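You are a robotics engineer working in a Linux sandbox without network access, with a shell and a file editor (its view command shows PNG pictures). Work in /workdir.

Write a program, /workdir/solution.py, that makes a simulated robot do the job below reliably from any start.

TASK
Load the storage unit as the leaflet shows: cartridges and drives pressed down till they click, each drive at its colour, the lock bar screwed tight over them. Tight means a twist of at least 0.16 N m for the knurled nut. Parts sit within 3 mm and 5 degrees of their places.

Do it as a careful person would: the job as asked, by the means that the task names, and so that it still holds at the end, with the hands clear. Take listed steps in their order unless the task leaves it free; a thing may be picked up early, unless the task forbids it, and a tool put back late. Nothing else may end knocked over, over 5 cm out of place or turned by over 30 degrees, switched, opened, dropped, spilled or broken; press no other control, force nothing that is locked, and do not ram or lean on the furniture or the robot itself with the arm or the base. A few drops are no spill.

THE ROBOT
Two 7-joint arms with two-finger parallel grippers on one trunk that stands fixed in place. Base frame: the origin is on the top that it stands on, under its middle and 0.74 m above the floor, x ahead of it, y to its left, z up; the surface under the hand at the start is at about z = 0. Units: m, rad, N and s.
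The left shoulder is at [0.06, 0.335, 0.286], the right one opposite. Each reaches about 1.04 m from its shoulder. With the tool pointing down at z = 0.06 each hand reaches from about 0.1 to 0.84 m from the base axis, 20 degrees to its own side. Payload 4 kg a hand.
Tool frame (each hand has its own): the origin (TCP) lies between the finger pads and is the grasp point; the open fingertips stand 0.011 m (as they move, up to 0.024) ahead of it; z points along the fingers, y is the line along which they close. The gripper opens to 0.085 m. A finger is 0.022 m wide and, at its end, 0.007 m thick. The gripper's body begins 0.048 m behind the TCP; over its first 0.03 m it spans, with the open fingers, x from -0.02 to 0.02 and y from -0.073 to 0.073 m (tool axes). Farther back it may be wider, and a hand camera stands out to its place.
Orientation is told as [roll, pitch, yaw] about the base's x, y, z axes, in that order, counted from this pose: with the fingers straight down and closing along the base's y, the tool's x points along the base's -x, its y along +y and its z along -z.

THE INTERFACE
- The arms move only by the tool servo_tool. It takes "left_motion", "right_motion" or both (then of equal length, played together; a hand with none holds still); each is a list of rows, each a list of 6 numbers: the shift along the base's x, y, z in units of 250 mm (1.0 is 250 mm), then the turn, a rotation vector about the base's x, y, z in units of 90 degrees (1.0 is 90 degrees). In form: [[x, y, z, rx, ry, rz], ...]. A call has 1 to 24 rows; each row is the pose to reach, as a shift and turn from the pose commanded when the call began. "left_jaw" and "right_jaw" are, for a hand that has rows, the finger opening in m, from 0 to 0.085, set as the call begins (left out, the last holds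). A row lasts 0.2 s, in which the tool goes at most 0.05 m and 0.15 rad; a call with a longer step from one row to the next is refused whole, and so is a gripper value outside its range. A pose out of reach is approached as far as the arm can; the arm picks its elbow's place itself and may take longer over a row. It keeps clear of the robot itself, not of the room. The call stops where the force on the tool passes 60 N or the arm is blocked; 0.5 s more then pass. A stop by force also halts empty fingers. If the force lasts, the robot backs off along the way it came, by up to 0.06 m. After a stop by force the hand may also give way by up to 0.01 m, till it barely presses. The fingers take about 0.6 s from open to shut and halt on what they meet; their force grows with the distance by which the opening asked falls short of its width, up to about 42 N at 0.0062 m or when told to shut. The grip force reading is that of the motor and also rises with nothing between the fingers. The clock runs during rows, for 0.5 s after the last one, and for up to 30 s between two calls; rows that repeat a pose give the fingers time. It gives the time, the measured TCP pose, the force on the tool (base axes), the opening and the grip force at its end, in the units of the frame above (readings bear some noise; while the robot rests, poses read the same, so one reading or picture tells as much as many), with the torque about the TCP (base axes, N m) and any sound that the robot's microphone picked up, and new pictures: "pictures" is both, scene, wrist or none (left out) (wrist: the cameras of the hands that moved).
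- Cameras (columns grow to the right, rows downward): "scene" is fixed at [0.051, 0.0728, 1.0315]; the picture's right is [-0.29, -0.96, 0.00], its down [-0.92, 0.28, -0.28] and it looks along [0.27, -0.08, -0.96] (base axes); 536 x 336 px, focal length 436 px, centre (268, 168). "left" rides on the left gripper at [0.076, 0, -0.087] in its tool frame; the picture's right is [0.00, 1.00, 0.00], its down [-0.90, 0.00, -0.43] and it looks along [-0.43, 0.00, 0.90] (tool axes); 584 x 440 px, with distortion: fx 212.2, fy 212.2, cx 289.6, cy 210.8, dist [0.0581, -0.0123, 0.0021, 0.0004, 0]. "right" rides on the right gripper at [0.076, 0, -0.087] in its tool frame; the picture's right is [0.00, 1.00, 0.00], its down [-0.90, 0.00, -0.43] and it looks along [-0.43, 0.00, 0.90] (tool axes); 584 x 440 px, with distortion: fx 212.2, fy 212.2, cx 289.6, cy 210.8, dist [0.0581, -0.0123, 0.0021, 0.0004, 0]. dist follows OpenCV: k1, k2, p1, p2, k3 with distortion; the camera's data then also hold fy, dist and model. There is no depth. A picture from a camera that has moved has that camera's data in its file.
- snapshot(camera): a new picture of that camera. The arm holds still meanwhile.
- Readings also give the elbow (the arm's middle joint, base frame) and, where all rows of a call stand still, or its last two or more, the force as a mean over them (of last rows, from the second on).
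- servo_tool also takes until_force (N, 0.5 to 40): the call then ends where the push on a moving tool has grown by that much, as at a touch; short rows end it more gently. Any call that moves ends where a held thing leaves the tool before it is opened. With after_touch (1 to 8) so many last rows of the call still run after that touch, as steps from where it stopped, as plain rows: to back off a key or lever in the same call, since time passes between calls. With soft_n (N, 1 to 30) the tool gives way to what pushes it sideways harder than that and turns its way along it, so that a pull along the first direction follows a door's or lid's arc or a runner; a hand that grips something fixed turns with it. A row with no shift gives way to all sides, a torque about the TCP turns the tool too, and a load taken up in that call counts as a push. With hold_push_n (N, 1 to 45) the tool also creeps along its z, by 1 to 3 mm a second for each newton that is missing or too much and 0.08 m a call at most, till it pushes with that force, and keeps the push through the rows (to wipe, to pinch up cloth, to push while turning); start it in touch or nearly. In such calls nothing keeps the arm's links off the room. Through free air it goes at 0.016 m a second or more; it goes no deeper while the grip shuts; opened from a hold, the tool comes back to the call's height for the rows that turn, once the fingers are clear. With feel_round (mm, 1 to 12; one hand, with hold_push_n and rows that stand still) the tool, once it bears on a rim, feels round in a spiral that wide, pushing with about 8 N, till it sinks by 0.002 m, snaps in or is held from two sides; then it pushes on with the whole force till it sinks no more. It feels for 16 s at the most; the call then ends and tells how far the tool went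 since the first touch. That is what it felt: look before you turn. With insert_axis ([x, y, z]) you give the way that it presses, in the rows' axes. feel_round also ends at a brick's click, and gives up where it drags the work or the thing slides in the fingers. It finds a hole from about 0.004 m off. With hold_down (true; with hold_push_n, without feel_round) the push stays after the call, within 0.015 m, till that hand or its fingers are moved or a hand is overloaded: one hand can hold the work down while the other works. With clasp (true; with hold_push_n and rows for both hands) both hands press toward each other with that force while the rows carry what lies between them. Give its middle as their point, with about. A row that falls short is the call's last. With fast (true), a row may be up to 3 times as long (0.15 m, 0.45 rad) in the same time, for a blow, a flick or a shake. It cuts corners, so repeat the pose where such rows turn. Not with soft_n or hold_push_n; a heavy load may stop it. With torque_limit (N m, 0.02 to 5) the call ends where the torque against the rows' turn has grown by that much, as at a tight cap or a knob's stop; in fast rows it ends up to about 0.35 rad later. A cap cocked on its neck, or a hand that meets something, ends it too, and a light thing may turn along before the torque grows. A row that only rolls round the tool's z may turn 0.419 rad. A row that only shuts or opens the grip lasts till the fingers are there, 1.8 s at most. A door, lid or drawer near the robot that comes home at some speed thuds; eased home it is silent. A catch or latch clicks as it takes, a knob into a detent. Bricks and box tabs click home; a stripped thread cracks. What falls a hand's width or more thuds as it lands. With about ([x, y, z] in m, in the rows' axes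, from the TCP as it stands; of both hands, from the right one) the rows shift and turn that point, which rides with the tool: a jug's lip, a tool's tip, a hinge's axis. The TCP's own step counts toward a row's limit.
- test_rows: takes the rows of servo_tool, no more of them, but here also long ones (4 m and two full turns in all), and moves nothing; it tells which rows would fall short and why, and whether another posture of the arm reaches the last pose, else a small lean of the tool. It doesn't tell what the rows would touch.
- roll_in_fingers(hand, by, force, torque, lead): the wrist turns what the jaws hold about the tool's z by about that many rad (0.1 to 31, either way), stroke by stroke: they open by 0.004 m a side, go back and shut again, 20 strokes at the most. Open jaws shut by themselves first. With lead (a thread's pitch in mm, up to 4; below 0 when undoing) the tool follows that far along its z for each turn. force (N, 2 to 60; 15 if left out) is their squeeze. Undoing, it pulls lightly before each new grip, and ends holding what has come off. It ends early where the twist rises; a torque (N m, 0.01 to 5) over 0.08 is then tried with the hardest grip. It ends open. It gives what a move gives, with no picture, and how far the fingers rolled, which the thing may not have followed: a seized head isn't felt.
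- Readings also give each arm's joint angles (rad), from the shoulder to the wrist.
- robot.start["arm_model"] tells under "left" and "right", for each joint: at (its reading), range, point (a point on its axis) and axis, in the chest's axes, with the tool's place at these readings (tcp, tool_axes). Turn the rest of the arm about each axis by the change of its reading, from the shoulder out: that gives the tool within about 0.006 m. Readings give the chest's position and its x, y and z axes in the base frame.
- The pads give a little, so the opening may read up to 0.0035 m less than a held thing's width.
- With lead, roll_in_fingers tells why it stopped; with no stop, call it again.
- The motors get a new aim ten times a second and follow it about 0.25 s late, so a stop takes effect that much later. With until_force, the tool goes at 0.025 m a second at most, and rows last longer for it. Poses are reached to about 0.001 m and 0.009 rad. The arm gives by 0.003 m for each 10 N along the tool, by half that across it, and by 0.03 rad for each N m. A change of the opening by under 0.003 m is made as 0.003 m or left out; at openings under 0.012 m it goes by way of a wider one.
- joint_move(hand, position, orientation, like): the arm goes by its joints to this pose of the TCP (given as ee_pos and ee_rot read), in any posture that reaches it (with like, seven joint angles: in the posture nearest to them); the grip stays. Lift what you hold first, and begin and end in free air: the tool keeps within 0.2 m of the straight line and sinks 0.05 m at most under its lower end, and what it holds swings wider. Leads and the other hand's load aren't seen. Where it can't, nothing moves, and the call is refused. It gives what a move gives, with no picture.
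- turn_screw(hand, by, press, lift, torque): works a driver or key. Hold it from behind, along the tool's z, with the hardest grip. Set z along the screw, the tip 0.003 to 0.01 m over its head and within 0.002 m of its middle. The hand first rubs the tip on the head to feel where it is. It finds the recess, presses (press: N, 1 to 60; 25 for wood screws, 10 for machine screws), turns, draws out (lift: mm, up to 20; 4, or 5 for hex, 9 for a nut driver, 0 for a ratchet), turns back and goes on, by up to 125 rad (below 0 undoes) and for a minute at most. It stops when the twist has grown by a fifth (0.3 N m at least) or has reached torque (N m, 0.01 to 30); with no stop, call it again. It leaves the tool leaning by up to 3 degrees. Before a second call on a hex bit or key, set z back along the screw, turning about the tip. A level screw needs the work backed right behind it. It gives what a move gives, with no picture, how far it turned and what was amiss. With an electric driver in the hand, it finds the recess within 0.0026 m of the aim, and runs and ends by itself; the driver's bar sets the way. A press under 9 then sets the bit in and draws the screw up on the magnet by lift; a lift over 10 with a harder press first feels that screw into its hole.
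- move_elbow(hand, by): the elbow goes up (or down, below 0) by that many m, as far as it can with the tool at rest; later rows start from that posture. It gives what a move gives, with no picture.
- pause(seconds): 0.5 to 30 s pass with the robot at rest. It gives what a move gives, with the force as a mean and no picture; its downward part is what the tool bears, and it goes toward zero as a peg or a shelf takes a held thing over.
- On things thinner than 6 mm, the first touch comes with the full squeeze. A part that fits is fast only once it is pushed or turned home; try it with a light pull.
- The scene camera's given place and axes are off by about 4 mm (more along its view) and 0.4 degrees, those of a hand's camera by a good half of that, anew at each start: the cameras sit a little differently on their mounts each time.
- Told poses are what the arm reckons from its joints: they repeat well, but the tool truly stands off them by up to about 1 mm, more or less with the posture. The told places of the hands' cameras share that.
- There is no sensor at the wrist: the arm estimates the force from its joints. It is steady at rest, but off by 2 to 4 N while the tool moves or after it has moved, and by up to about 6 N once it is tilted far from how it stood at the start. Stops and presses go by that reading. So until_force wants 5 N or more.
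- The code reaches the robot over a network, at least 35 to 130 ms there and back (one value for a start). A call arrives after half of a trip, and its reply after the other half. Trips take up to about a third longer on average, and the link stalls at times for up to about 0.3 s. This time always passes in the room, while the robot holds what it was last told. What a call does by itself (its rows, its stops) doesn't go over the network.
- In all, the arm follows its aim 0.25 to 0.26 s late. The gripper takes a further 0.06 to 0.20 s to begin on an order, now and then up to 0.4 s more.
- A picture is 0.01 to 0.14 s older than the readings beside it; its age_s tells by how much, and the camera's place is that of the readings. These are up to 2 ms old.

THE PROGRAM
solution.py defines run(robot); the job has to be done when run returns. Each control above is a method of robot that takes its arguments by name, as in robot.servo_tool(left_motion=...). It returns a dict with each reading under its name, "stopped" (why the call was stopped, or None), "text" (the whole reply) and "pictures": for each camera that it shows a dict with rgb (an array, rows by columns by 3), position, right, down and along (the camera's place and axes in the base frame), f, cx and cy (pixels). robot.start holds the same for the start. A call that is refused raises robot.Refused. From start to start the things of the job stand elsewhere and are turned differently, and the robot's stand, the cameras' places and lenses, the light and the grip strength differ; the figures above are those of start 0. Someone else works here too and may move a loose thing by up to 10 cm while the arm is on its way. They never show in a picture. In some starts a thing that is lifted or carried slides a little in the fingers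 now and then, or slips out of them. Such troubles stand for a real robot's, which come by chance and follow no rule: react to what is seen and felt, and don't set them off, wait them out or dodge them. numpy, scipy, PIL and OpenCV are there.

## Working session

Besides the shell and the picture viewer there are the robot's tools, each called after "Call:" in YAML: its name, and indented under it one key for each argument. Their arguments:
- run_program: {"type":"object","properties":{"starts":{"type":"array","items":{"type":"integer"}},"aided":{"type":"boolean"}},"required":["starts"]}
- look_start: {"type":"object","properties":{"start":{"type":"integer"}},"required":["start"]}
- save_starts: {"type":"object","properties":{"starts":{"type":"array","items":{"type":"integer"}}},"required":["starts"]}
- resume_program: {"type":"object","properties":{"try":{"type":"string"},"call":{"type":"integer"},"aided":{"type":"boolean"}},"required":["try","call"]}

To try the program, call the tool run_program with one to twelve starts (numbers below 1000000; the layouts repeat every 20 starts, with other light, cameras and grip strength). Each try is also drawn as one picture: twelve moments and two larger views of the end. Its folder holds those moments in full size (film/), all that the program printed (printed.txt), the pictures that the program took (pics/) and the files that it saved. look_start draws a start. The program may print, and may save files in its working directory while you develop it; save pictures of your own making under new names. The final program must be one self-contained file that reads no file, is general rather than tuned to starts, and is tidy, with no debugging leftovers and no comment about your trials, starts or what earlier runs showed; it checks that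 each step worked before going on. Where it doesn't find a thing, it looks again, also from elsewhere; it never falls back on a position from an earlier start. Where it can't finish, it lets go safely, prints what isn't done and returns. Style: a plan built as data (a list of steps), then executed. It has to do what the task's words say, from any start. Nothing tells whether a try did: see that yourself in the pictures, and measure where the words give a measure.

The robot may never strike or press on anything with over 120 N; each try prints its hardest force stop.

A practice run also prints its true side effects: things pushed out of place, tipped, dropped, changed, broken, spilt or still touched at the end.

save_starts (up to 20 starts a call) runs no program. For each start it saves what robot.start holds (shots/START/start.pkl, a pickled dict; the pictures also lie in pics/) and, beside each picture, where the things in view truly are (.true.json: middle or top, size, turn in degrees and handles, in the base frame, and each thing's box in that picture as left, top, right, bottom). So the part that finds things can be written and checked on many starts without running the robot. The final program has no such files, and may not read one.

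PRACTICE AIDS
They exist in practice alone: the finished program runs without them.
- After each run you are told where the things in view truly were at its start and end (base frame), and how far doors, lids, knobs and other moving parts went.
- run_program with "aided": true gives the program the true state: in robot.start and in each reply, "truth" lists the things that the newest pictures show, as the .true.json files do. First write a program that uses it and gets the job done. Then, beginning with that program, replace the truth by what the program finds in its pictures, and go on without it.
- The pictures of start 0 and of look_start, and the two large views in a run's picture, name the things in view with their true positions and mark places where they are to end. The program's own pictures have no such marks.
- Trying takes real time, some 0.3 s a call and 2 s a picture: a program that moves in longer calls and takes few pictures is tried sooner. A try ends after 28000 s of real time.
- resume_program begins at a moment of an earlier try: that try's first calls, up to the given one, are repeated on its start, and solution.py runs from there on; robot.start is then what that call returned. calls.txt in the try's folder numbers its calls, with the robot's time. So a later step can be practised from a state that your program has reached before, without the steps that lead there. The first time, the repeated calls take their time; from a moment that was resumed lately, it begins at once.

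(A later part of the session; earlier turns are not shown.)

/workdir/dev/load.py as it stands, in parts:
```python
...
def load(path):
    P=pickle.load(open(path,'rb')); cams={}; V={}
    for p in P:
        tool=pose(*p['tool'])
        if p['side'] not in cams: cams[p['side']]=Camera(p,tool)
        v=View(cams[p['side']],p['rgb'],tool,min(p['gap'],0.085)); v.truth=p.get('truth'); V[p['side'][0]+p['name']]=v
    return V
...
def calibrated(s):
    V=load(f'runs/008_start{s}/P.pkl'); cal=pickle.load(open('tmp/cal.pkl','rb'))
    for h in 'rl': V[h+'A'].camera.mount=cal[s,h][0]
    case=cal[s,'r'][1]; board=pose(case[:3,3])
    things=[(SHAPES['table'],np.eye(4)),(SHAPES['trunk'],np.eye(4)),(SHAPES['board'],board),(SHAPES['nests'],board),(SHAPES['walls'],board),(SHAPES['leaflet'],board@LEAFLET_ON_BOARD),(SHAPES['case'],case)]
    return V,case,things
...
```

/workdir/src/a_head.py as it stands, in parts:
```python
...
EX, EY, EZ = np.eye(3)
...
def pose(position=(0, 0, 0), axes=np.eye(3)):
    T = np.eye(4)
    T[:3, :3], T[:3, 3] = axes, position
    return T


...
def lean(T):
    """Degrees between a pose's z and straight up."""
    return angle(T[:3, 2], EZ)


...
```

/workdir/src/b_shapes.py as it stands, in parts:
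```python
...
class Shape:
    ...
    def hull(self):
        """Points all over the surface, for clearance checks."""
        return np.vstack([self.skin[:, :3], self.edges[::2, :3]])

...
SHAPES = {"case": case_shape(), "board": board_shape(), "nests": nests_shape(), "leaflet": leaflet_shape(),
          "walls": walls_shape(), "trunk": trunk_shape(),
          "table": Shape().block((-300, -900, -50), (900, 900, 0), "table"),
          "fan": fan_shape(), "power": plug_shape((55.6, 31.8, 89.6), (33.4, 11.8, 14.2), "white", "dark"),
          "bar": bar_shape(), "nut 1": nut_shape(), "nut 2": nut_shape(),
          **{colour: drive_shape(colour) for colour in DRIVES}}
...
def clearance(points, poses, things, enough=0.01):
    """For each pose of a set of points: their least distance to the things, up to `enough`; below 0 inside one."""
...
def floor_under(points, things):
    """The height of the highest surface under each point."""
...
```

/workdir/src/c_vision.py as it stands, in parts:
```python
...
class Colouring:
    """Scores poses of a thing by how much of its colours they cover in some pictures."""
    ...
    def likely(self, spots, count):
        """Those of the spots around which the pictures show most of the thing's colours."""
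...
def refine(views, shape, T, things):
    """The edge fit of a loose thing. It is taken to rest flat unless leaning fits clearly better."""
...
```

```bash
cd /workdir && cat src/c_vision.py
```

```text
# ---------------------------------------------------------------- vision

class Camera:
    """A hand camera: its lens, and its place on the tool, which is measured on the case."""

    def __init__(self, picture, tool):
        told = pose(picture["position"], np.c_[picture["right"], picture["down"], picture["along"]])
        self.mount = inverse(tool) @ told
        self.mount[:3, :3] = Rotation.from_matrix(self.mount[:3, :3]).as_matrix()
        self.focal = np.array([picture["f"], picture.get("fy", picture["f"])])
        self.centre = np.array([picture["cx"], picture["cy"]]) - 0.5
        self.dist = np.array(picture.get("dist", np.zeros(5)), float)
        self.size = np.array(picture["rgb"].shape[1::-1])
        grid = np.stack(np.meshgrid(*[np.arange(0, n - 1, 2) + 0.5 for n in self.size]), -1)
        flat = cv2.undistortPoints(((grid - self.centre) / self.focal).reshape(-1, 1, 2), np.eye(3), self.dist)
        self.rays = unit(np.c_[flat[:, 0], np.ones(len(flat))]).reshape(*grid.shape[:2], 3)

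    def project(self, points):
        depth = np.maximum(points[..., 2], 1e-3)
        x, y = np.clip(points[..., 0] / depth, -2, 2), np.clip(points[..., 1] / depth, -2, 2)
        k1, k2, p1, p2, k3 = self.dist.tolist()
        r2 = x * x + y * y
        gain = 1 + r2 * (k1 + r2 * (k2 + r2 * k3))
        bent = np.stack([x * gain + 2 * p1 * x * y + p2 * (r2 + 2 * x * x),
                         y * gain + p1 * (r2 + 2 * y * y) + 2 * p2 * x * y], -1)
        return bent * self.focal + self.centre


def ramp(x, zero, one):
    return np.clip((x - zero) / (one - zero), 0, 1)


def memberships(rgb, board):
    """How well each pixel fits each of COLOURS (0 to 1), judged against the board's own colour."""
    r, g, b = np.moveaxis(np.log((rgb + 8) / (board + 8)), -1, 0)
    light, blue, red = (r + g + b) / 3, b - (r + g) / 2, r - g
    drab = ramp(np.abs(red + 0.03), 0.22, 0.13) * ramp(np.abs(blue - 0.1), 0.3, 0.2)
    neutral, black = drab * ramp(blue, 0.02, 0.06), drab * ramp(light, -0.8, -1.1)
    found = {"dark": np.maximum(black, neutral * ramp(light, -0.1, -0.3)),
             "grey": np.maximum(black, neutral * ramp(light, 0.3, 0.15)),
             "white": np.maximum(neutral * ramp(light, -0.9, -0.6), ramp(rgb.min(-1), 235, 250)),
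             "orange": ramp(red, 0.2, 0.35) * ramp(g - b, 0.1, 0.3),
             "red": ramp(red, 0.45, 0.7) * ramp(g - b, 0.3, 0.1),
             "yellow": ramp(blue, -0.35, -0.6) * ramp(np.abs(red), 0.35, 0.25),
             "green": ramp(red, -0.25, -0.45) * ramp(b - g, 0.0, -0.15) * ramp(light, -1.7, -1.35),
             "blue": ramp(red, -0.15, -0.3) * ramp(b - g, 0.25, 0.4)}
    return np.stack([found.get(colour, np.full(light.shape, 0.5)) for colour in COLOURS])


def grown(mask, pixels):
    return cv2.dilate(mask.astype(np.uint8), np.ones((2 * pixels + 1,) * 2, np.uint8)) > 0


class View:
    """A picture together with the pose of the hand that took it."""

    def __init__(self, camera, rgb, tool, opening):
        self.camera, self.tool, self.opening = camera, tool, opening
        self.rgb = np.asarray(rgb, np.float32)
        self.hand = (gripper_shape(opening), tool)

    @property
    def eye(self):
        return self.tool @ self.camera.mount

    def project(self, points):
        return self.camera.project(apply(inverse(self.eye), points))

    def sample(self, pixels):
        pixels = pixels.astype(np.float32)
        return cv2.remap(self.rgb, pixels[..., 0], pixels[..., 1], cv2.INTER_CUBIC, borderMode=cv2.BORDER_REPLICATE)

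    def expected(self, things):
        """Distance and colour of the known things behind each pixel, at half size."""
        rays = self.camera.rays.reshape(-1, 3) @ self.eye[:3, :3].T
        depth, colour = np.full(len(rays), 9.0), np.zeros(len(rays), int)
        for shape, T in things + [self.hand]:
            origin, local = apply(inverse(T), self.eye[:3, 3]), rays @ T[:3, :3]
            hit = np.flatnonzero(ray_depth(origin, local, shape.low, shape.high) < depth)
            for low, high, name in shape.solids:
                d = ray_depth(origin, local[hit], low - MM, high + MM)
                nearer = d < depth[hit]
                depth[hit[nearer]], colour[hit[nearer]] = d[nearer], COLOURS.index(name)
        size = self.camera.rays.shape[:2]
        return depth.reshape(size), colour.reshape(size)

    def board_colour(self, small, on_board):
        """The colour of the board; if its place isn't known yet, that of the most beige of the bright pixels."""
        if on_board.sum() > 200:
            return np.median(small[on_board], axis=0)
        bright = small[small.mean(-1) > np.percentile(small.mean(-1), 55)]
        blueness = bright[:, 2] / (bright[:, :2].mean(1) + 1)
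        return np.median(bright[blueness < np.percentile(blueness, 35)], axis=0)

    def colours(self, things):
        """Per colour a map of what speaks for (+1) or against (-1) a new thing of it, and the depth."""
        depth, behind = self.expected(things)
        small = cv2.resize(self.rgb, depth.shape[::-1], interpolation=cv2.INTER_AREA)
        on_board, on_table = behind == COLOURS.index("board"), behind == COLOURS.index("table")
        maps = 2 * memberships(small, self.board_colour(small, on_board)) - 1
        light = small.mean(-1)
        stands_out = ramp(np.abs(np.log((light + 8) / (cv2.medianBlur(light.astype(np.uint8), 61) + 8.0))), 0.12, 0.3)
        for i, name in enumerate(COLOURS):
            unsure = grown(behind == i, 1) | grown(behind == 0, 3)
            if name in ("dark", "grey", "white"):
                unsure |= grown(~(on_board | on_table | (behind == COLOURS.index("dark"))), 1)
            if name in ("dark", "grey"):
                unsure |= grown(behind == COLOURS.index("dark"), 1)
            if name in ("grey", "white"):
                maps[i] = np.where(grown(on_table, 1), np.minimum(maps[i], stands_out), maps[i])
            maps[i] = cv2.GaussianBlur(np.where(unsure, np.minimum(maps[i], 0), maps[i]), (0, 0), 0.7)
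        return maps.astype(np.float32), depth

    def edge_points(self, shape, T, things):
        """The points and tangents of the edges that this picture should show."""
        eye = apply(inverse(T), self.eye[:3, 3])
        edges = shape.edges
        sight = unit(eye - edges[:, :3])
        facing = np.sort([(edges[:, 6:9] * sight).sum(1), (edges[:, 9:12] * sight).sum(1)], axis=0)
        edges = edges[(facing[1] > 0.04) & ((facing[0] < 0) | (facing[0] > 0.1))]
        for foot, top, radius, solid in shape.cylinders:
            towards = (eye - foot) * (1, 1, 0)
            if np.linalg.norm(towards) > 1.5 * radius:
                for s in (1, -1):
                    out = turn(EZ, s * np.degrees(np.arccos(radius / np.linalg.norm(towards)))) @ unit(towards)
                    line = np.linspace(foot, top, 7)[1:-1] + radius * out
                    edges = np.vstack([edges, np.c_[line, np.tile([*EZ, *out, *out, solid], (5, 1))]])
        seen = np.ones(len(edges), bool)
        for i, (low, high, _) in enumerate(shape.solids):
            seen &= (edges[:, 12] == i) | (ray_depth(edges[:, :3], eye - edges[:, :3], low + MM / 4, high - MM / 4) > 1)
        points, tangents = apply(T, edges[seen, :3]), edges[seen, 3:6] @ T[:3, :3].T
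        pixels = self.project(points)
        seen = ((pixels > 6) & (pixels < self.camera.size - 6)).all(1)
        clear = points + 3 * MM * unit(self.eye[:3, 3] - points)
        for other, at in things + [self.hand]:
            start, eye = apply(inverse(at), clear), apply(inverse(at), self.eye[:3, 3])
            if (ray_depth(start, eye - start, other.low - MM, other.high + MM) < 1).any():
                for low, high, _ in other.solids:
                    seen &= ray_depth(start, eye - start, low - MM / 2, high + MM / 2) > 1
        return points[seen], tangents[seen]

    def edge_offsets(self, points, tangents, reach):
        """For each edge point: its normal in the picture, the way to the edge along it, and its contrast."""
        pixels = self.project(points)
        along = unit(self.project(points + MM * tangents) - pixels)
        normals = along[:, ::-1] * (-1, 1)
        steps = np.arange(-reach - 1, reach + 1.01, 0.25)
        line = pixels[:, None] + steps[:, None] * normals[:, None]
        profile = sum(self.sample(line + k * along[:, None]) for k in (-1, 0, 1)) / 3
        slope, steps = np.linalg.norm(profile[:, 4:] - profile[:, :-4], axis=2), steps[3:-3]
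        before, here, after = slope[:, :-2], slope[:, 1:-1], slope[:, 2:]
        peaks = (here >= before) & (here > after)
        best = (peaks * np.sqrt(here) * np.exp(-0.5 * (steps / (0.7 * reach)) ** 2)).argmax(1)
        before, here, after, peak = (v[np.arange(len(points)), best] for v in (before, here, after, peaks))
        offsets = steps[best] + np.clip(0.125 * (before - after) / (before - 2 * here + after - 1e-6), -0.2, 0.2)
        return normals, offsets, here * peak


FREE = np.array([8 * MM] * 3 + [0.15] * 3)
UPRIGHT = np.array([8 * MM] * 3 + [1e-5, 1e-5, 0.15])
RESTING = np.array([8 * MM, 8 * MM, 1e-5, 1e-5, 1e-5, 0.15])


def fit(views, shape, T, things, slack, axes=np.eye(3), reaches=(4, 3, 2, 1.5, 1.5), calibrate=False):
    """Moves a pose till the thing's edges lie on the pictures' edges.

    `slack` is how far it may be off along and about `axes`. With `calibrate` the camera's
    place on the tool is fitted too. Gives the pose and the share of edges that were found.
    """
    frame = np.kron(np.eye(2), axes)
    stiffness = np.diag(1 / np.r_[slack, [4 * MM] * 3, [0.01] * 3 if calibrate else [1.0] * 3] ** 2)
    moved, support = np.zeros(12), 0.0
    for reach in reaches:
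        rows, offsets, contrasts, about = [], [], [], apply(T, shape.middle)
        for view in views:
            points, tangents = view.edge_points(shape, T, things)
            if len(points):
                normals, offset, contrast = view.edge_offsets(points, tangents, reach)
                pixels = view.project(points)
                pull = np.stack([((view.project(points + 1e-5 * e) - pixels) * normals).sum(1) / 1e-5
                                 for e in np.eye(3)], 1)
                on_thing = np.c_[pull, np.cross(points - about, pull)] @ frame
                on_eye = -np.c_[pull, np.cross(points - view.eye[:3, 3], pull)] @ np.kron(np.eye(2), view.tool[:3, :3])
                rows.append(np.c_[on_thing, on_eye * calibrate])
                offsets.append(offset)
                contrasts.append(contrast)
        if sum(map(len, rows)) < 15:
            return T, 0.0
        rows, offsets, contrasts = np.vstack(rows), np.concatenate(offsets), np.concatenate(contrasts)
        trust, step = ramp(contrasts, 5, 25), np.zeros(12)
        for _ in range(4):
            weights = trust / (1 + ((offsets - rows @ step) / (0.3 * reach)) ** 2)
            step = np.linalg.solve(rows.T * weights @ rows + stiffness, rows.T * weights @ offsets - stiffness @ moved)
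        moved += step
        T = twisted(T, frame @ step[:6], about)
        if calibrate:
            camera = views[0].camera
            camera.mount = twisted(camera.mount, step[6:], camera.mount[:3, 3])
        support = np.mean((contrasts > 8) & (np.abs(offsets - rows @ step) < 0.9))
    return T, support


class Colouring:
    """Scores poses of a thing by how much of its colours they cover in some pictures."""

    def __init__(self, views, shape, things):
        self.shape = shape
        self.seen = [(view, *view.colours(things)) for view in views]
        self.skin = shape.skin[shape.skin[:, 7] > 0].astype(np.float32)

    def __call__(self, poses):
        skin, total = self.skin, np.zeros(len(poses))
        for view, maps, depth in self.seen:
            for i in range(0, len(poses), 2000):
                local = (inverse(view.eye) @ poses[i:i + 2000]).astype(np.float32)
                axes = local[:, :3, :3].transpose(0, 2, 1)
                points = skin[:, :3] @ axes + local[:, None, :3, 3]
                distance = np.sqrt((points * points).sum(-1))
                facing = np.maximum(0, -(points * (skin[:, 3:6] @ axes)).sum(-1) / distance)
                u, v = np.moveaxis(np.floor((view.camera.project(points) + 0.5) / 2).astype(int), -1, 0)
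                inside = (u >= 0) & (v >= 0) & (u < depth.shape[1]) & (v < depth.shape[0]) & (points[..., 2] > 0.02)
                u, v = u * inside, v * inside
                shown = inside & (distance < depth[v, u] + 6 * MM)
                total[i:i + 2000] += (maps[skin[:, 7].astype(int), v, u] * facing * shown) @ skin[:, 6]
        return total / (skin[:, 6].sum() / 4 * len(self.seen))

    def likely(self, spots, count):
        """Those of the spots around which the pictures show most of the thing's colours."""
        total = np.zeros(len(spots))
        for view, maps, depth in self.seen:
            areas = np.bincount(self.skin[:, 7].astype(int), self.skin[:, 6], len(COLOURS))
            blur = np.ptp(self.shape.corners(), axis=0).mean() * 100
            both = np.tensordot(areas > 0, np.maximum(maps, 0), 1)
            both = cv2.GaussianBlur(both, (0, 0), blur) - 0.7 * cv2.GaussianBlur(both, (0, 0), 2.5 * blur)
            u, v = (view.project(spots).T / 2).astype(int)
            inside = (u >= 0) & (v >= 0) & (u < depth.shape[1]) & (v < depth.shape[0])
            total += both[v * inside, u * inside] * inside
        return spots[np.argsort(-total)[:count]]

    def climb(self, T, slack, rng, rounds=7, count=250):
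        """A random search around a pose, in ever smaller steps."""
        for scale in 0.7 ** np.arange(rounds):
            twists = rng.normal(size=(count, 6)) * slack * scale * (rng.random((count, 6)) < 0.6)
            twists[0] = 0
            R = Rotation.from_rotvec(twists[:, 3:]).as_matrix() @ T[:3, :3]
            poses = np.tile(np.eye(4), (count, 1, 1))
            poses[:, :3, :3], poses[:, :3, 3] = R, apply(T, self.shape.middle) + twists[:, :3] - R @ self.shape.middle
            scores = self(poses)
            T = poses[scores.argmax()]
        return T, scores.max()


Sighting = namedtuple("Sighting", "pose support flat")
LEAST_SUPPORT = 0.5


def lowest(shape, T):
    return apply(T, shape.hull())[:, 2].min()


def settled(shape, T, things):
    """The nearest pose that rests flat on what is under it, or None if T clearly leans or hovers."""
    up = T[2, :3]
    axis = np.eye(3)[np.abs(up).argmax()] * np.sign(up[np.abs(up).argmax()])
    if shape.round and abs(up[2]) < 0.7:
        axis = unit(up * (1, 1, 0))
    if angle(up, axis) > (25 if shape.round else 12):
        return None
    R = swing(T[:3, :3] @ axis, EZ) @ T[:3, :3]
    T = pose(apply(T, shape.middle) - R @ shape.middle, R)
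    foot = lowest(shape, T)
    levels = np.unique(floor_under(apply(T, shape.hull()), things).round(4))
    level = levels[np.abs(levels - foot).argmin()]
    return shifted(T, (level - foot) * EZ) if abs(level - foot) < 10 * MM else None


def refine(views, shape, T, things):
    """The edge fit of a loose thing. It is taken to rest flat unless leaning fits clearly better."""
    free, support = fit(views, shape, T, things, FREE)
    sightings = [Sighting(free, support, False)]
    for start in (T, free):
        flat = settled(shape, start, things)
        if flat is not None:
            sightings.append(Sighting(*fit(views, shape, flat, things, RESTING), True))
    possible = [s for s in sightings if clearance(shape.hull(), s.pose, things)[0] > -3 * MM]
    return max(possible, key=lambda s: s.support + 0.15 * s.flat, default=Sighting(T, 0.0, False))


def search(views, shape, things, spots):
    """Looks for a loose thing above the given spots of floor. Gives its pose, or None."""
    colouring, rng = Colouring(views, shape, things), np.random.default_rng(0)
    batches = []
    for rest in shape.rests:
        height = -lowest(shape, pose(-rest @ shape.middle, rest))
        middles = colouring.likely(spots + height * EZ, 150)
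        for yaw in np.arange(0, 360 if abs(rest[2, 2]) < 0.5 else 1 if shape.round else 180, 15):
            batch = np.tile(pose(axes=turn(EZ, yaw) @ rest), (len(middles), 1, 1))
            batch[:, :3, 3] = middles - batch[0, :3, :3] @ shape.middle
            batches.append(batch)
    poses = np.concatenate(batches)
    starts, found = [], []
    for T in poses[np.argsort(-colouring(poses))[:600]]:
        if len(starts) < 8 and all(differ(shape, T, other, 0.015, 30) for other in starts):
            starts.append(T)
    for T in starts:
        flat, flat_score = colouring.climb(T, RESTING, rng)
        leaning, leaning_score = colouring.climb(flat, FREE * (0.7, 0.7, 0.7, 2, 2, 1), rng, rounds=9)
        for start in [flat] + [leaning] * int(leaning_score > flat_score + 0.01):
            sighting = refine(views, shape, start, things)
            colour = colouring(sighting.pose[None])[0]
            if sighting.support > LEAST_SUPPORT and colour > 0.1:
                upright = shape.round and lean(sighting.pose) < 60
                found.append((colour + sighting.support + 0.15 * sighting.flat + 0.1 * upright, sighting.pose))
                if sighting.flat and sighting.support > 0.85 and colour > 0.3 and (upright or not shape.round):
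                    return sighting.pose
    return max(found, key=lambda f: f[0], default=(0, None))[1]


def differ(shape, A, B, distance, degrees):
    A = shape.like(A, B)
    return np.linalg.norm(apply(A, shape.middle) - apply(B, shape.middle)) > distance or apart(A, B)[1] > degrees


def fit_case(views, T, things, slack=RESTING):
    """The edge fit of the case, also begun a little aside, since its bays look alike."""
    best = fit(views, SHAPES["case"], T, things, slack, reaches=(5, 4, 3, 2, 1.5))
    for _ in range(3):
        if best[1] > 0.85:
            break
        starts = [shifted(best[0], (x * MM, y * MM, 0)) for x in (-9, 0, 9) for y in (-24, -12, 0, 12, 24)]
        found = max((fit(views, SHAPES["case"], start, things, slack, reaches=(6, 4, 3, 2, 1.5)) for start in starts),
                    key=lambda f: f[1])
        if found[1] < best[1] + 0.01:
            break
        best = found
    return best


def find_case(views):
    """The case as the large dark block with bays in its top. Gives its pose and edge support."""
    colouring = Colouring(views, SHAPES["case"], [(SHAPES[name], np.eye(4)) for name in ("table", "trunk")])
    grid = itertools.product(np.arange(0.18, 0.56, 0.02), np.arange(-0.36, 0.3, 0.02), range(-40, 41, 10))
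    poses = np.array([pose((x, y, 0), turn(EZ, yaw)) for x, y, yaw in grid])
    T, _ = colouring.climb(poses[colouring(poses).argmax()], RESTING, np.random.default_rng(0))
    return fit_case(views, T, [], UPRIGHT)


def calibrate(views, T, things):
    """Measures where the camera sits on the tool, from views of the case with the hand turned differently."""
    singly = [fit_case([view], T, things, UPRIGHT)[0] for view in views]
    rows = np.vstack([np.c_[np.eye(2), -view.tool[:2, :2]] for view in views])
    solution = np.linalg.lstsq(rows, np.concatenate([S[:2, 3] for S in singly]), rcond=None)[0]
    camera = views[0].camera
    camera.mount = shifted(camera.mount, (*solution[2:], np.mean([S[2, 3] for S in singly])))
    return fit(views, SHAPES["case"], pose((*solution[:2], 0), singly[0][:3, :3]), things, RESTING,
               reaches=(3, 3, 2, 2, 1.5, 1.5), calibrate=True)


def read_labels(view, case, things):
    """The colours of the drive bays' labels on the case's front, in the order of DRIVE_BAYS."""
    depth, behind = view.expected(things)
    small = cv2.resize(view.rgb, depth.shape[::-1], interpolation=cv2.INTER_AREA)
    patches = np.array([[(-52, y + dy, z) for dy in (-4, 0, 4) for z in (72, 75)] for y in DRIVE_BAYS]) * MM
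    board = view.board_colour(small, behind == COLOURS.index("board"))
    votes = memberships(view.sample(view.project(apply(case, patches))).clip(0), board).mean(-1)
    votes = votes[[COLOURS.index(colour) for colour in DRIVES]]
    order = [DRIVES[i] for i in votes.argmax(0)]
    if votes.max(0).min() < 0.3 or len(set(order)) < len(DRIVES):
        raise Trouble("the colours of the bays can't be read")
    return order
```

```bash
cd /workdir && cat src/d_arm.py src/e_grips.py dev/load.py tmp/t3.py tmp/x1.py
```

```text
# ---------------------------------------------------------------- arms

class Joints:
    """An arm's kinematics, to tell beforehand from which posture it can follow a path."""

    def __init__(self, start, side):
        model = start["arm_model"][side]
        self.chest = pose(start["chest position"], np.transpose(start["chest axes"]))
        self.at, self.points, self.axes = (np.array(model[key]) for key in ("at", "point", "axis"))
        self.low, self.high = np.transpose(model["range"])
        self.home = pose(model["tcp"], Rotation.from_matrix(np.transpose(model["tool_axes"])).as_matrix())
        self.shoulder = apply(self.chest, self.points[1])

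    def forward(self, q):
        """The tool's pose, its Jacobian and the joints' places."""
        R, p = self.chest[:3, :3], self.chest[:3, 3]
        points, axes = np.zeros((2, 7, 3))
        for i in range(7):
            points[i], axes[i] = R @ self.points[i] + p, R @ self.axes[i]
            R = R @ rotation(self.axes[i] * (q[i] - self.at[i]))
            p = points[i] - R @ self.points[i]
        tool = pose(p, R) @ self.home
        return tool, np.hstack([np.cross(axes, tool[:3, 3] - points), axes]).T, points

    def solve(self, target, q, rounds):
        for _ in range(rounds):
            tool, J, _ = self.forward(q)
            error = np.r_[target[:3, 3] - tool[:3, 3], rotation_between(tool, target)]
            if np.abs(error).max() < 0.004:
                return q
            step = J.T @ np.linalg.solve(J @ J.T + 1e-4 * np.eye(6), error)
            q = q + step / max(1, np.abs(step).max() / 0.4)
        return None
# ---------------------------------------------------------------- grips

Grip = namedtuple("Grip", "tool width opening merit kind")    # the tool's pose is in the part's frame
PAD = np.array([(x, 0, -z) for x in range(-10, 11, 2) for z in range(1, 38, 2)]) * MM
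FIRM_AREA = 400 * MM * MM
LEAST_ROOM = 1.5 * MM
MOST_LEAN = 62              # of the tool, degrees


def with_room(grips, T, things):
    """The grips that fit between the things when their part is at T; more room adds to their merit."""
    fitting = []
    for (opening, width), group in itertools.groupby(sorted(grips, key=lambda g: (g.opening, g.width)),
                                                     key=lambda g: (g.opening, g.width)):
        group = list(group)
        rooms = clearance(gripper_points(opening, width), T @ np.array([g.tool for g in group]), things, 6 * MM)
        fitting += [g._replace(merit=g.merit + 0.3 * min(room / (3 * MM), 1) + 0.1 * room / (6 * MM))
                    for g, room in zip(group, rooms) if room > LEAST_ROOM]
    return sorted(fitting, key=lambda g: -g.merit)


def grips_on(shape, T, straight):
    """Grips from above on a part at T. Straight ones lie along the part's own middle line."""
    grips = []
    for index, (frame, size, bonus) in enumerate(shape.pinches):
        width, (half_side, _, half_height) = size[1], size / 2
        if abs((T @ frame)[2, 1]) > 0.6 or (straight and frame[2, 2] < 0.9):
            continue
        for pitch in [0] if straight else range(-165, 181, 15):
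            axes = turn(EY, pitch) @ DOWN
            tilt = 180 - lean(T @ frame @ pose(axes=axes))
            if tilt > MOST_LEAN:
                continue
            sides = [0] if straight else np.linspace(-half_side, half_side, 5 + 2 * int(half_side / (12 * MM)))
            heights = np.arange(-half_height - 2 * MM, half_height, 1 * MM if straight else 4 * MM)
            for side, height in itertools.product(sides, heights):
                pad = apply(pose((side, 0, height), axes), PAD)
                touching = pad[(np.abs(pad) <= size / 2).all(1)]
                area = len(touching) * 4 * MM * MM
                if area < 0.35 * min(FIRM_AREA, size[0] * size[2]):
                    continue
                lever = np.linalg.norm(apply(frame, touching.mean(0)) - shape.middle)
                merit = bonus + np.sqrt(min(area / FIRM_AREA, 1)) - 2 * lever - tilt / 400
                tool = frame @ pose((side, 0, height), axes) @ pose(-fingertip(width) * EZ)
                for spare in (14 * MM, 8 * MM):
                    grips.append(Grip(tool, width, min(width + spare, FULL_OPENING), merit, (index, pitch)))
    return with_room(grips, np.eye(4), [(shape, np.eye(4))])
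import pickle,glob,time,sys,os
for f in sorted(glob.glob('/workdir/src/[a-z]_*.py')): exec(compile(open(f).read(),f,'exec'))
np.set_printoptions(precision=3,suppress=True,linewidth=200)
def load(path):
    P=pickle.load(open(path,'rb')); cams={}; V={}
    for p in P:
        tool=pose(*p['tool'])
        if p['side'] not in cams: cams[p['side']]=Camera(p,tool)
        v=View(cams[p['side']],p['rgb'],tool,min(p['gap'],0.085)); v.truth=p.get('truth'); V[p['side'][0]+p['name']]=v
    return V
def truth(V):
    T={}
    for v in V.values():
        t=v.truth['things'] if isinstance(v.truth,dict) else v.truth
        for n in t: T[(n['name'],tuple(np.round(np.array(n['centre'])/0.02)) if 'nut' in n['name'] else 0)]=n
    return list(T.values())
def overlay(view,items,things=[],sc=2,gamma=0.8):
    im=cv2.resize((255*(np.clip(view.rgb[...,::-1],0,255)/255.)**gamma).astype(np.uint8),None,fx=sc,fy=sc,interpolation=cv2.INTER_CUBIC)
    for shape,T in items:
        pts,_=view.edge_points(shape,T,[t for t in things if t[0] is not shape])
        for a in view.project(pts): cv2.circle(im,tuple(((a+0.5)*sc-0.5).round().astype(int).tolist()),1,(255,0,255),-1)
    return im[::-1,::-1]
def calibrated(s):
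    V=load(f'runs/008_start{s}/P.pkl'); cal=pickle.load(open('tmp/cal.pkl','rb'))
    for h in 'rl': V[h+'A'].camera.mount=cal[s,h][0]
    case=cal[s,'r'][1]; board=pose(case[:3,3])
    things=[(SHAPES['table'],np.eye(4)),(SHAPES['trunk'],np.eye(4)),(SHAPES['board'],board),(SHAPES['nests'],board),(SHAPES['walls'],board),(SHAPES['leaflet'],board@LEAFLET_ON_BOARD),(SHAPES['case'],case)]
    return V,case,things
STARTS=(20,21,22,23,25,26,28,32,33,34,35,36)
def wire(view,things,sc=2,gamma=0.7,col=(255,0,255),im=None):
    if im is None: im=cv2.resize((255*(np.clip(view.rgb[...,::-1],0,255)/255.)**gamma).astype(np.uint8),None,fx=sc,fy=sc,interpolation=cv2.INTER_CUBIC)
    for shape,T in things:
        for low,high,_ in shape.solids:
            c=np.array(list(itertools.product(*zip(low,high))))
            for i,j in itertools.combinations(range(8),2):
                if (c[i]!=c[j]).sum()==1:
                    p=apply(T,np.linspace(c[i],c[j],20)); loc=apply(inverse(view.eye),p); p=p[(loc[:,2]>0.01)&(np.abs(loc[:,:2]).max(1)<1.7*loc[:,2])]
                    if len(p)>1: cv2.polylines(im,[((view.project(p)+0.5)*sc-0.5).round().astype(np.int32)],False,col,1)
    return im
def topdown(view,z=0.0,x=(-0.1,1.0),y=(-1.0,1.0),res=0.0025):
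    X,Y=np.meshgrid(np.arange(x[1],x[0],-res),np.arange(y[1],y[0],-res),indexing='ij')
    P=np.stack([X,Y,X*0+z],-1); loc=apply(inverse(view.eye),P); px=view.camera.project(loc)
    ok=(loc[...,2]>0.01)&(np.abs(loc[...,:2]).max(-1)<1.6*loc[...,2])&(px>0).all(-1)&(px<view.camera.size).all(-1)
    return (np.clip(view.sample(px),0,255)[...,::-1]*ok[...,None]).astype(np.uint8)
exec(open('dev/load.py').read())
ref=pickle.load(open('tmp/ref.pkl','rb'))
def spots_for(things,step=0.007):
    g=np.stack(np.meshgrid(np.arange(0.08,0.56,step),np.arange(-0.6,0.5,step),[0.0]),-1).reshape(-1,3)
    g[:,2]=floor_under(g,things); return g[g[:,2]<0.16]
for s in (map(int,sys.argv[1].split(',')) if len(sys.argv)>1 else STARTS):
    V,case,things=calibrated(s); spots=spots_for(things); line=f'{s}'; t0=time.time(); found={}
    order=[(c,('lA','lF')) for c in DRIVES]+[('fan',('rA','rB','rE')),('power',('rA','rB','rE')),('bar',('rA','rB','rE')),('nut 1',('rC','lC','lF')),('nut 2',('rC','lC','lF'))]
    for name,keys in order:
        T=search([V[k] for k in keys],SHAPES[name],things+list(found.values()),spots)
        if T is None: line+=f' {name} NONE'
        else: found[name]=(SHAPES[name],T)
    for name,keys in order:
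        if name not in found: continue
        sh,T=found.pop(name); r=refine([V[k] for k in keys],sh,T,things+list(found.values())); T=r.pose; found[name]=(sh,T)
        R=min((t for (k,n),t in ref.items() if k==s and n[:3]==name[:3]),key=lambda t:np.linalg.norm(apply(t,sh.middle)-apply(T,sh.middle)))
        line+=f' | {name[:3]} {np.linalg.norm(apply(R,sh.middle)-apply(T,sh.middle))*1e3:.1f} {apart(sh.like(T,R),R)[1]:.0f}d {r.support:.2f}{"" if r.flat else " L"}'
    print(line,f'{time.time()-t0:.0f}s',flush=True)
import pickle,time
def run(robot):
    log=[]; last=robot.start
    def tool(side): return pose(last[side+'_ee_pos'],Rotation.from_euler('xyz',last[side+'_ee_rot']).as_matrix()@DOWN)
    def jm(side,T,q):
        nonlocal last
        t=last['t']; last=robot.joint_move(hand=side,position=T[:3,3].tolist(),orientation=Rotation.from_matrix(T[:3,:3]@DOWN).as_euler('xyz').tolist(),like=q.tolist())
        print('jm',side,q.round(2),np.round(last[side+'_joint angles'],2),round(last['t']-t,1),last['stopped'],np.round(apart(tool(side),T),4))
    def go(side,B,tag):
        nonlocal last
        path=path_through([tool(side),B],0.04,0.13)
        for i in range(0,len(path),6):
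            A=tool(side); q0=last[side+'_joint angles']
            last=robot.servo_tool(**{side+'_motion':[[*((T[:3,3]-A[:3,3])/.25).tolist(),*(rotation_between(A,T)/(np.pi/2)).tolist()] for T in path[i:i+6]]})
            log.append((side,tag,q0,path[i:i+6],last[side+'_joint angles'],last[side+'_elbow'],tool(side)))
        print(tag,np.round(last[side+'_joint angles'],2),np.round(last[side+'_elbow'],2),np.round(apart(tool(side),B),4),[v for k,v in last.items() if 'reach' in k])
    for side,sg in (('right',-1),('left',1)):
        K=Joints(robot.start,side)
        if side=='left': jm('right',tool_down((.36,-.48,.33),-90),np.array([-1,.4,-.7,1.7,0,1,1.]))
        else: go('left',tool_down((.40,.36,.34),0),'park')
        for q1 in (-0.6,0.5,1.6):
            A=tool_down((.355,sg*.28,.32),sg*90)
            q=K.solve(A,np.array([q1,.5,q1-.2,1.7,0,1,1.]),40); jm(side,A,q)
            go(side,shifted(A,(0,0,-.12)),'down'); go(side,A,'up')
            B=tool_down((.355,-sg*.03,.32),sg*90); go(side,B,'across'); go(side,shifted(B,(0,0,-.1)),'down'); go(side,B,'up')
            go(side,tool_down((.2,sg*.05,.32),sg*160),'near'); go(side,pose((.42,sg*.15,.3),turn(EX,-sg*45)@turn(EZ,sg*90)@DOWN),'tilt')
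    pickle.dump((robot.start['arm_model'],log),open('log.pkl','wb'))
```

```bash
cd /workdir && cat dev/base.py dev/short.py; cat tmp/t1.py; cat tmp/t10.py; ls runs; ls tmp | head -100
```

```text
import numpy as np, cv2, pickle
from scipy.spatial.transform import Rotation as Rot
DOWN = np.diag([-1.0, 1.0, -1.0])
def rpy(r=0, p=0, y=0):
    return Rot.from_euler('xyz', [r, p, y], degrees=True).as_matrix() @ DOWN
class Arm:
    def __init__(s, robot, side):
        s.robot, s.side = robot, side
        s.last = robot.start
        s.sync()
    def sync(s):
        s.p, s.R = s.pose()
    def pose(s):
        r = s.last
        return np.array(r[s.side+'_ee_pos']), Rot.from_euler('xyz', r[s.side+'_ee_rot']).as_matrix() @ DOWN
    def go(s, p=None, R=None, jaw=None, step=0.04, hold=0, **kw):
        p = s.p if p is None else np.array(p, float); R = s.R if R is None else R
        while True:
            d = p - s.p; w = Rot.from_matrix(R @ s.R.T).as_rotvec()
            n = max(1, int(np.ceil(max(np.linalg.norm(d)/step, np.linalg.norm(w)/0.13))))
            m = min(n, 24-hold)
            rows = [list(d*(i+1)/n/0.25) + list(w*(i+1)/n/(np.pi/2)) for i in range(m)]
            rows += [rows[-1]]*hold
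            a = {s.side+'_motion': [[float(v) for v in r] for r in rows]}
            if jaw is not None: a[s.side+'_jaw'] = jaw
            s.last = s.robot.servo_tool(**a, **kw)
            if s.last['stopped']:
                s.sync(); return s.last
            s.p = s.p + d*m/n; s.R = Rot.from_rotvec(w*m/n).as_matrix() @ s.R
            if m == n: return s.last
    def snap(s):
        return s.robot.snapshot(camera=s.side)['pictures'][s.side]
P=[]
SKIP=('elbow','joint angles','chest','joints allow')
def say(tag,a,r=None):
    r=r or a.last; o='left' if a.side=='right' else 'right'
    print('##',tag,' | '.join(l.replace(a.side+'_','') for l in r['text'].split('\n') if not l.startswith(o) and not any(k in l for k in SKIP)))
def shot(a,tag=''):
    pic=a.snap(); pic.update(side=a.side,gap=a.last[a.side+'_finger_gap'],tool=a.pose(),name=tag); P.append(pic)
    pickle.dump(P,open('P.pkl','wb'))
def jm(a,p,R,like=None):
    kw={} if like is None else {'like':like}
    a.last=a.robot.joint_move(hand=a.side,position=[float(v) for v in p],orientation=[float(v) for v in Rot.from_matrix(R@DOWN).as_euler('xyz')],**kw); a.sync()
import sys,re
for l in open(sys.argv[1]):
    l=l.rstrip()
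    for a,b in (('the force on the tool changed by as much as was asked; the commanded pose now lies on the row\'s line, as far along as the tool got','TOUCH'),('; the commanded pose is now the measured one','; CMD=MEAS'),(' | ',' '),('ee_pos: ',''),('ee_rot: ',''),('wrist_force: ','F'),('mean force: ','M'),('finger_gap: ','gap'),('grip_force: ','g'),(', ',','),(' (left hand)',''),(' (right hand)',''),('stopped in ','')): l=l.replace(a,b)
    l=re.sub(r'stops so far: \d+','',l)
    if len(sys.argv)<3: l=re.sub(r'ft_torque: \[[^\]]*\]','',l)
    print(l)
exec(open('dev/load.py').read())
out={}
for s in (20,21,22,23,25,26,28,32,33,34,35,36):
    V=load(f'runs/008_start{s}/P.pkl'); tr=truth(V); c=np.array([t for t in tr if 'case' in t['name']][0]['centre'])
    t0=time.time(); line=f'{s}'
    for h,names in (('r','ADBC'),('l','ABC')):
        T,sup=find_case([V[h+'A']]); line+=f' | {h} {((T[:3,3]-c)*1e3)[:2].round(1)} {sup:.2f}'
        vs=[V[h+n] for n in names]; m0=vs[0].camera.mount.copy()
        line+=' '+str([round(float(fit_case([v],T,[],UPRIGHT)[1]),2) for v in vs])
        T,sup=calibrate(vs,T,[])
        m=vs[0].camera.mount
        line+=f' cal {((T[:3,3]-c)*1e3)[:2].round(2)} {heading(T):.2f} {sup:.2f} d{((m-m0)[:3,3]*1e3).round(1)}'
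        out[s,h]=(m,T)
    print(line,f'{time.time()-t0:.1f}s')
pickle.dump(out,open('tmp/cal.pkl','wb'))
exec(open('dev/load.py').read())
ref=pickle.load(open('tmp/ref.pkl','rb'))
print(len(gripper_points(.07,.06)))
for s in STARTS:
    V,case,things=calibrated(s); parts={n:(SHAPES[n],T) for (k,n),T in ref.items() if k==s}
    for n in ('power','fan'):
        sh,T=parts.pop(n)
        if lean(T)<45: continue
        t0=time.time(); g0=grips_on(sh,T,False); t1=time.time(); g=with_room(g0,T,things+list(parts.values()))
        up=[x for x in g if 180-lean(x.tool)<MOST_LEAN]
        def d(x): return f'[{x.kind} m{x.merit:.2f} op{x.opening*1e3:.0f} z{x.tool[2,3]*1e3:.0f} tilt{180-lean(T@x.tool):.0f}]'
        print(s,n,((apply(T,sh.middle)-case[:3,3])*1e3).round()[:2],'handle->',round(np.degrees(np.arctan2(T[1,2],T[0,2]))),len(g0),len(g),len(up),d(g[0]) if g else '',d(up[0]) if up else '',f'{t1-t0:.1f} {time.time()-t1:.1f}s')
002_start0
003_start9
004_start9
005_start9
006_start9
007_start9
008_start20
008_start21
008_start22
008_start23
008_start25
008_start26
008_start28
008_start32
008_start33
008_start34
008_start35
008_start36
009_start9
a.png
b.png
c.py
cal.pkl
colstats.pkl
o1.txt
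o2.txt
o20.png
o21.png
o23.png
o25.png
poses.pkl
q9.pkl
q9b.pkl
ref.pkl
scenes0.png
scenes1.png
t1.py
t10.py
t2.py
t3.py
t4.py
t5.py
t6.py
t7.py
t8.py
t9.py
x1.py
```

```bash
cd /workdir && cat > tmp/t11.py <<'E'
exec(open('dev/load.py').read())
ref=pickle.load(open('tmp/ref.pkl','rb'))
def spots_for(things,step=0.007):
    g=np.stack(np.meshgrid(np.arange(0.08,0.56,step),np.arange(-0.6,0.5,step),[0.0]),-1).reshape(-1,3)
    g[:,2]=floor_under(g,things); return g[g[:,2]<0.16]
for s in (22,25,26,28):
    V,case,things=calibrated(s); spots=spots_for(things)
    others=[(SHAPES[n],t) for (k,n),t in ref.items() if k==s and n[:3]!='nut']
    views=[V[k] for k in ('rC','lC','lF')]; sh=SHAPES['nut 1']
    col=Colouring(views,sh,things+others)
    lk=col.likely(spots+0.007*EZ,150)
    for n in ('nut 1','nut 2'):
        if (s,n) not in ref: print(s,n,'no ref'); continue
        R=ref[s,n]; r=refine(views,sh,R,things+others)
        print(s,n,R[:3,3],round(lean(R)),'colour',col(R[None]),'refine',round(r.support,2),r.flat,col(r.pose[None]),'likely near',(np.linalg.norm(lk[:,:2]-R[:2,3],axis=1)<0.008).sum(), 'clear',clearance(sh.hull(),r.pose,things+others))
    print(lk[:150:10].round(2).tolist())
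E
python3 tmp/t11.py
```

```text
22 nut 1 [ 0.233 -0.112  0.006] 0 colour [0.544] refine 0.99 True [0.527] likely near 4 clear [-0.]
22 nut 2 [0.225 0.03  0.006] 0 colour [0.503] refine 0.98 True [0.505] likely near 4 clear [-0.]
[[0.14, 0.35, 0.01], [0.16, 0.35, 0.01], [0.16, 0.35, 0.01], [0.19, 0.34, 0.01], [0.19, 0.37, 0.01], [0.23, 0.04, 0.01], [0.16, 0.36, 0.01], [0.44, -0.12, 0.01], [0.23, 0.04, 0.01], [0.53, 0.29, 0.01], [0.12, 0.35, 0.01], [0.52, 0.29, 0.01], [0.2, 0.34, 0.01], [0.23, -0.12, 0.01], [0.51, 0.29, 0.01]]
25 nut 1 [0.135 0.093 0.002] 0 colour [0.686] refine 0.83 True [0.683] likely near 4 clear [-0.001]
25 nut 2 [ 0.182 -0.142  0.006] 0 colour [0.617] refine 0.98 True [0.619] likely near 4 clear [-0.]
[[0.14, 0.35, 0.01], [0.18, -0.14, 0.01], [0.15, 0.35, 0.01], [0.22, 0.36, 0.01], [0.21, 0.36, 0.01], [0.21, 0.35, 0.01], [0.17, 0.35, 0.01], [0.17, 0.37, 0.01], [0.19, 0.35, 0.01], [0.23, 0.35, 0.01], [0.37, -0.13, 0.01], [0.37, -0.14, 0.01], [0.14, 0.11, 0.01], [0.22, 0.37, 0.01], [0.19, -0.14, 0.01]]
26 nut 1 [0.233 0.083 0.006] 0 colour [0.768] refine 0.96 True [0.772] likely near 4 clear [0.]
26 nut 2 [0.137 0.078 0.003] 0 colour [0.465] refine 0.77 True [0.549] likely near 3 clear [-0.002]
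[[0.14, 0.35, 0.01], [0.23, 0.09, 0.01], [0.13, 0.32, 0.01], [0.14, 0.32, 0.01], [0.14, 0.09, 0.01], [0.13, 0.07, 0.01], [0.14, 0.07, 0.01], [0.12, 0.32, 0.01], [0.12, 0.08, 0.01], [0.17, 0.32, 0.01], [0.21, 0.35, 0.01], [0.16, 0.32, 0.01], [0.22, 0.35, 0.01], [0.22, 0.34, 0.01], [0.22, 0.07, 0.01]]
28 nut 1 [0.189 0.203 0.006] 0 colour [0.79] refine 0.82 True [0.848] likely near 4 clear [0.]
28 nut 2 [ 0.172 -0.047  0.006] 0 colour [0.768] refine 0.99 True [0.766] likely near 5 clear [0.]
[[0.14, 0.35, 0.01], [0.16, 0.35, 0.01], [0.18, -0.05, 0.01], [0.13, 0.36, 0.01], [0.18, 0.21, 0.01], [0.37, -0.21, 0.01], [0.18, 0.34, 0.01], [0.14, 0.37, 0.01], [0.17, 0.37, 0.01], [0.22, 0.37, 0.01], [0.21, 0.37, 0.01], [0.16, -0.05, 0.01], [0.16, -0.03, 0.01], [0.19, 0.38, 0.01], [0.23, 0.37, 0.01]]
```

```bash
cd /workdir && cat > tmp/t12.py <<'E'
exec(open('dev/load.py').read())
ref=pickle.load(open('tmp/ref.pkl','rb'))
rows=[]
for s in (22,26):
    V,case,things=calibrated(s)
    others=[(SHAPES[n],t) for (k,n),t in ref.items() if k==s and n[:3]!='nut']
    views=[V[k] for k in ('rC','lC','lF')]; sh=SHAPES['nut 1']
    col=Colouring(views,sh,things+others)
    rows.append(np.hstack([cv2.resize(v.rgb[...,::-1].astype(np.uint8),(438,330)) for v,m,d in col.seen]))
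    rows.append(np.hstack([cv2.resize(cv2.cvtColor(((m[3]+1)*127).astype(np.uint8),cv2.COLOR_GRAY2BGR),(438,330)) for v,m,d in col.seen]))
cv2.imwrite('tmp/a.png',np.vstack(rows))
E
python3 tmp/t12.py
```

```text
(no output)
```

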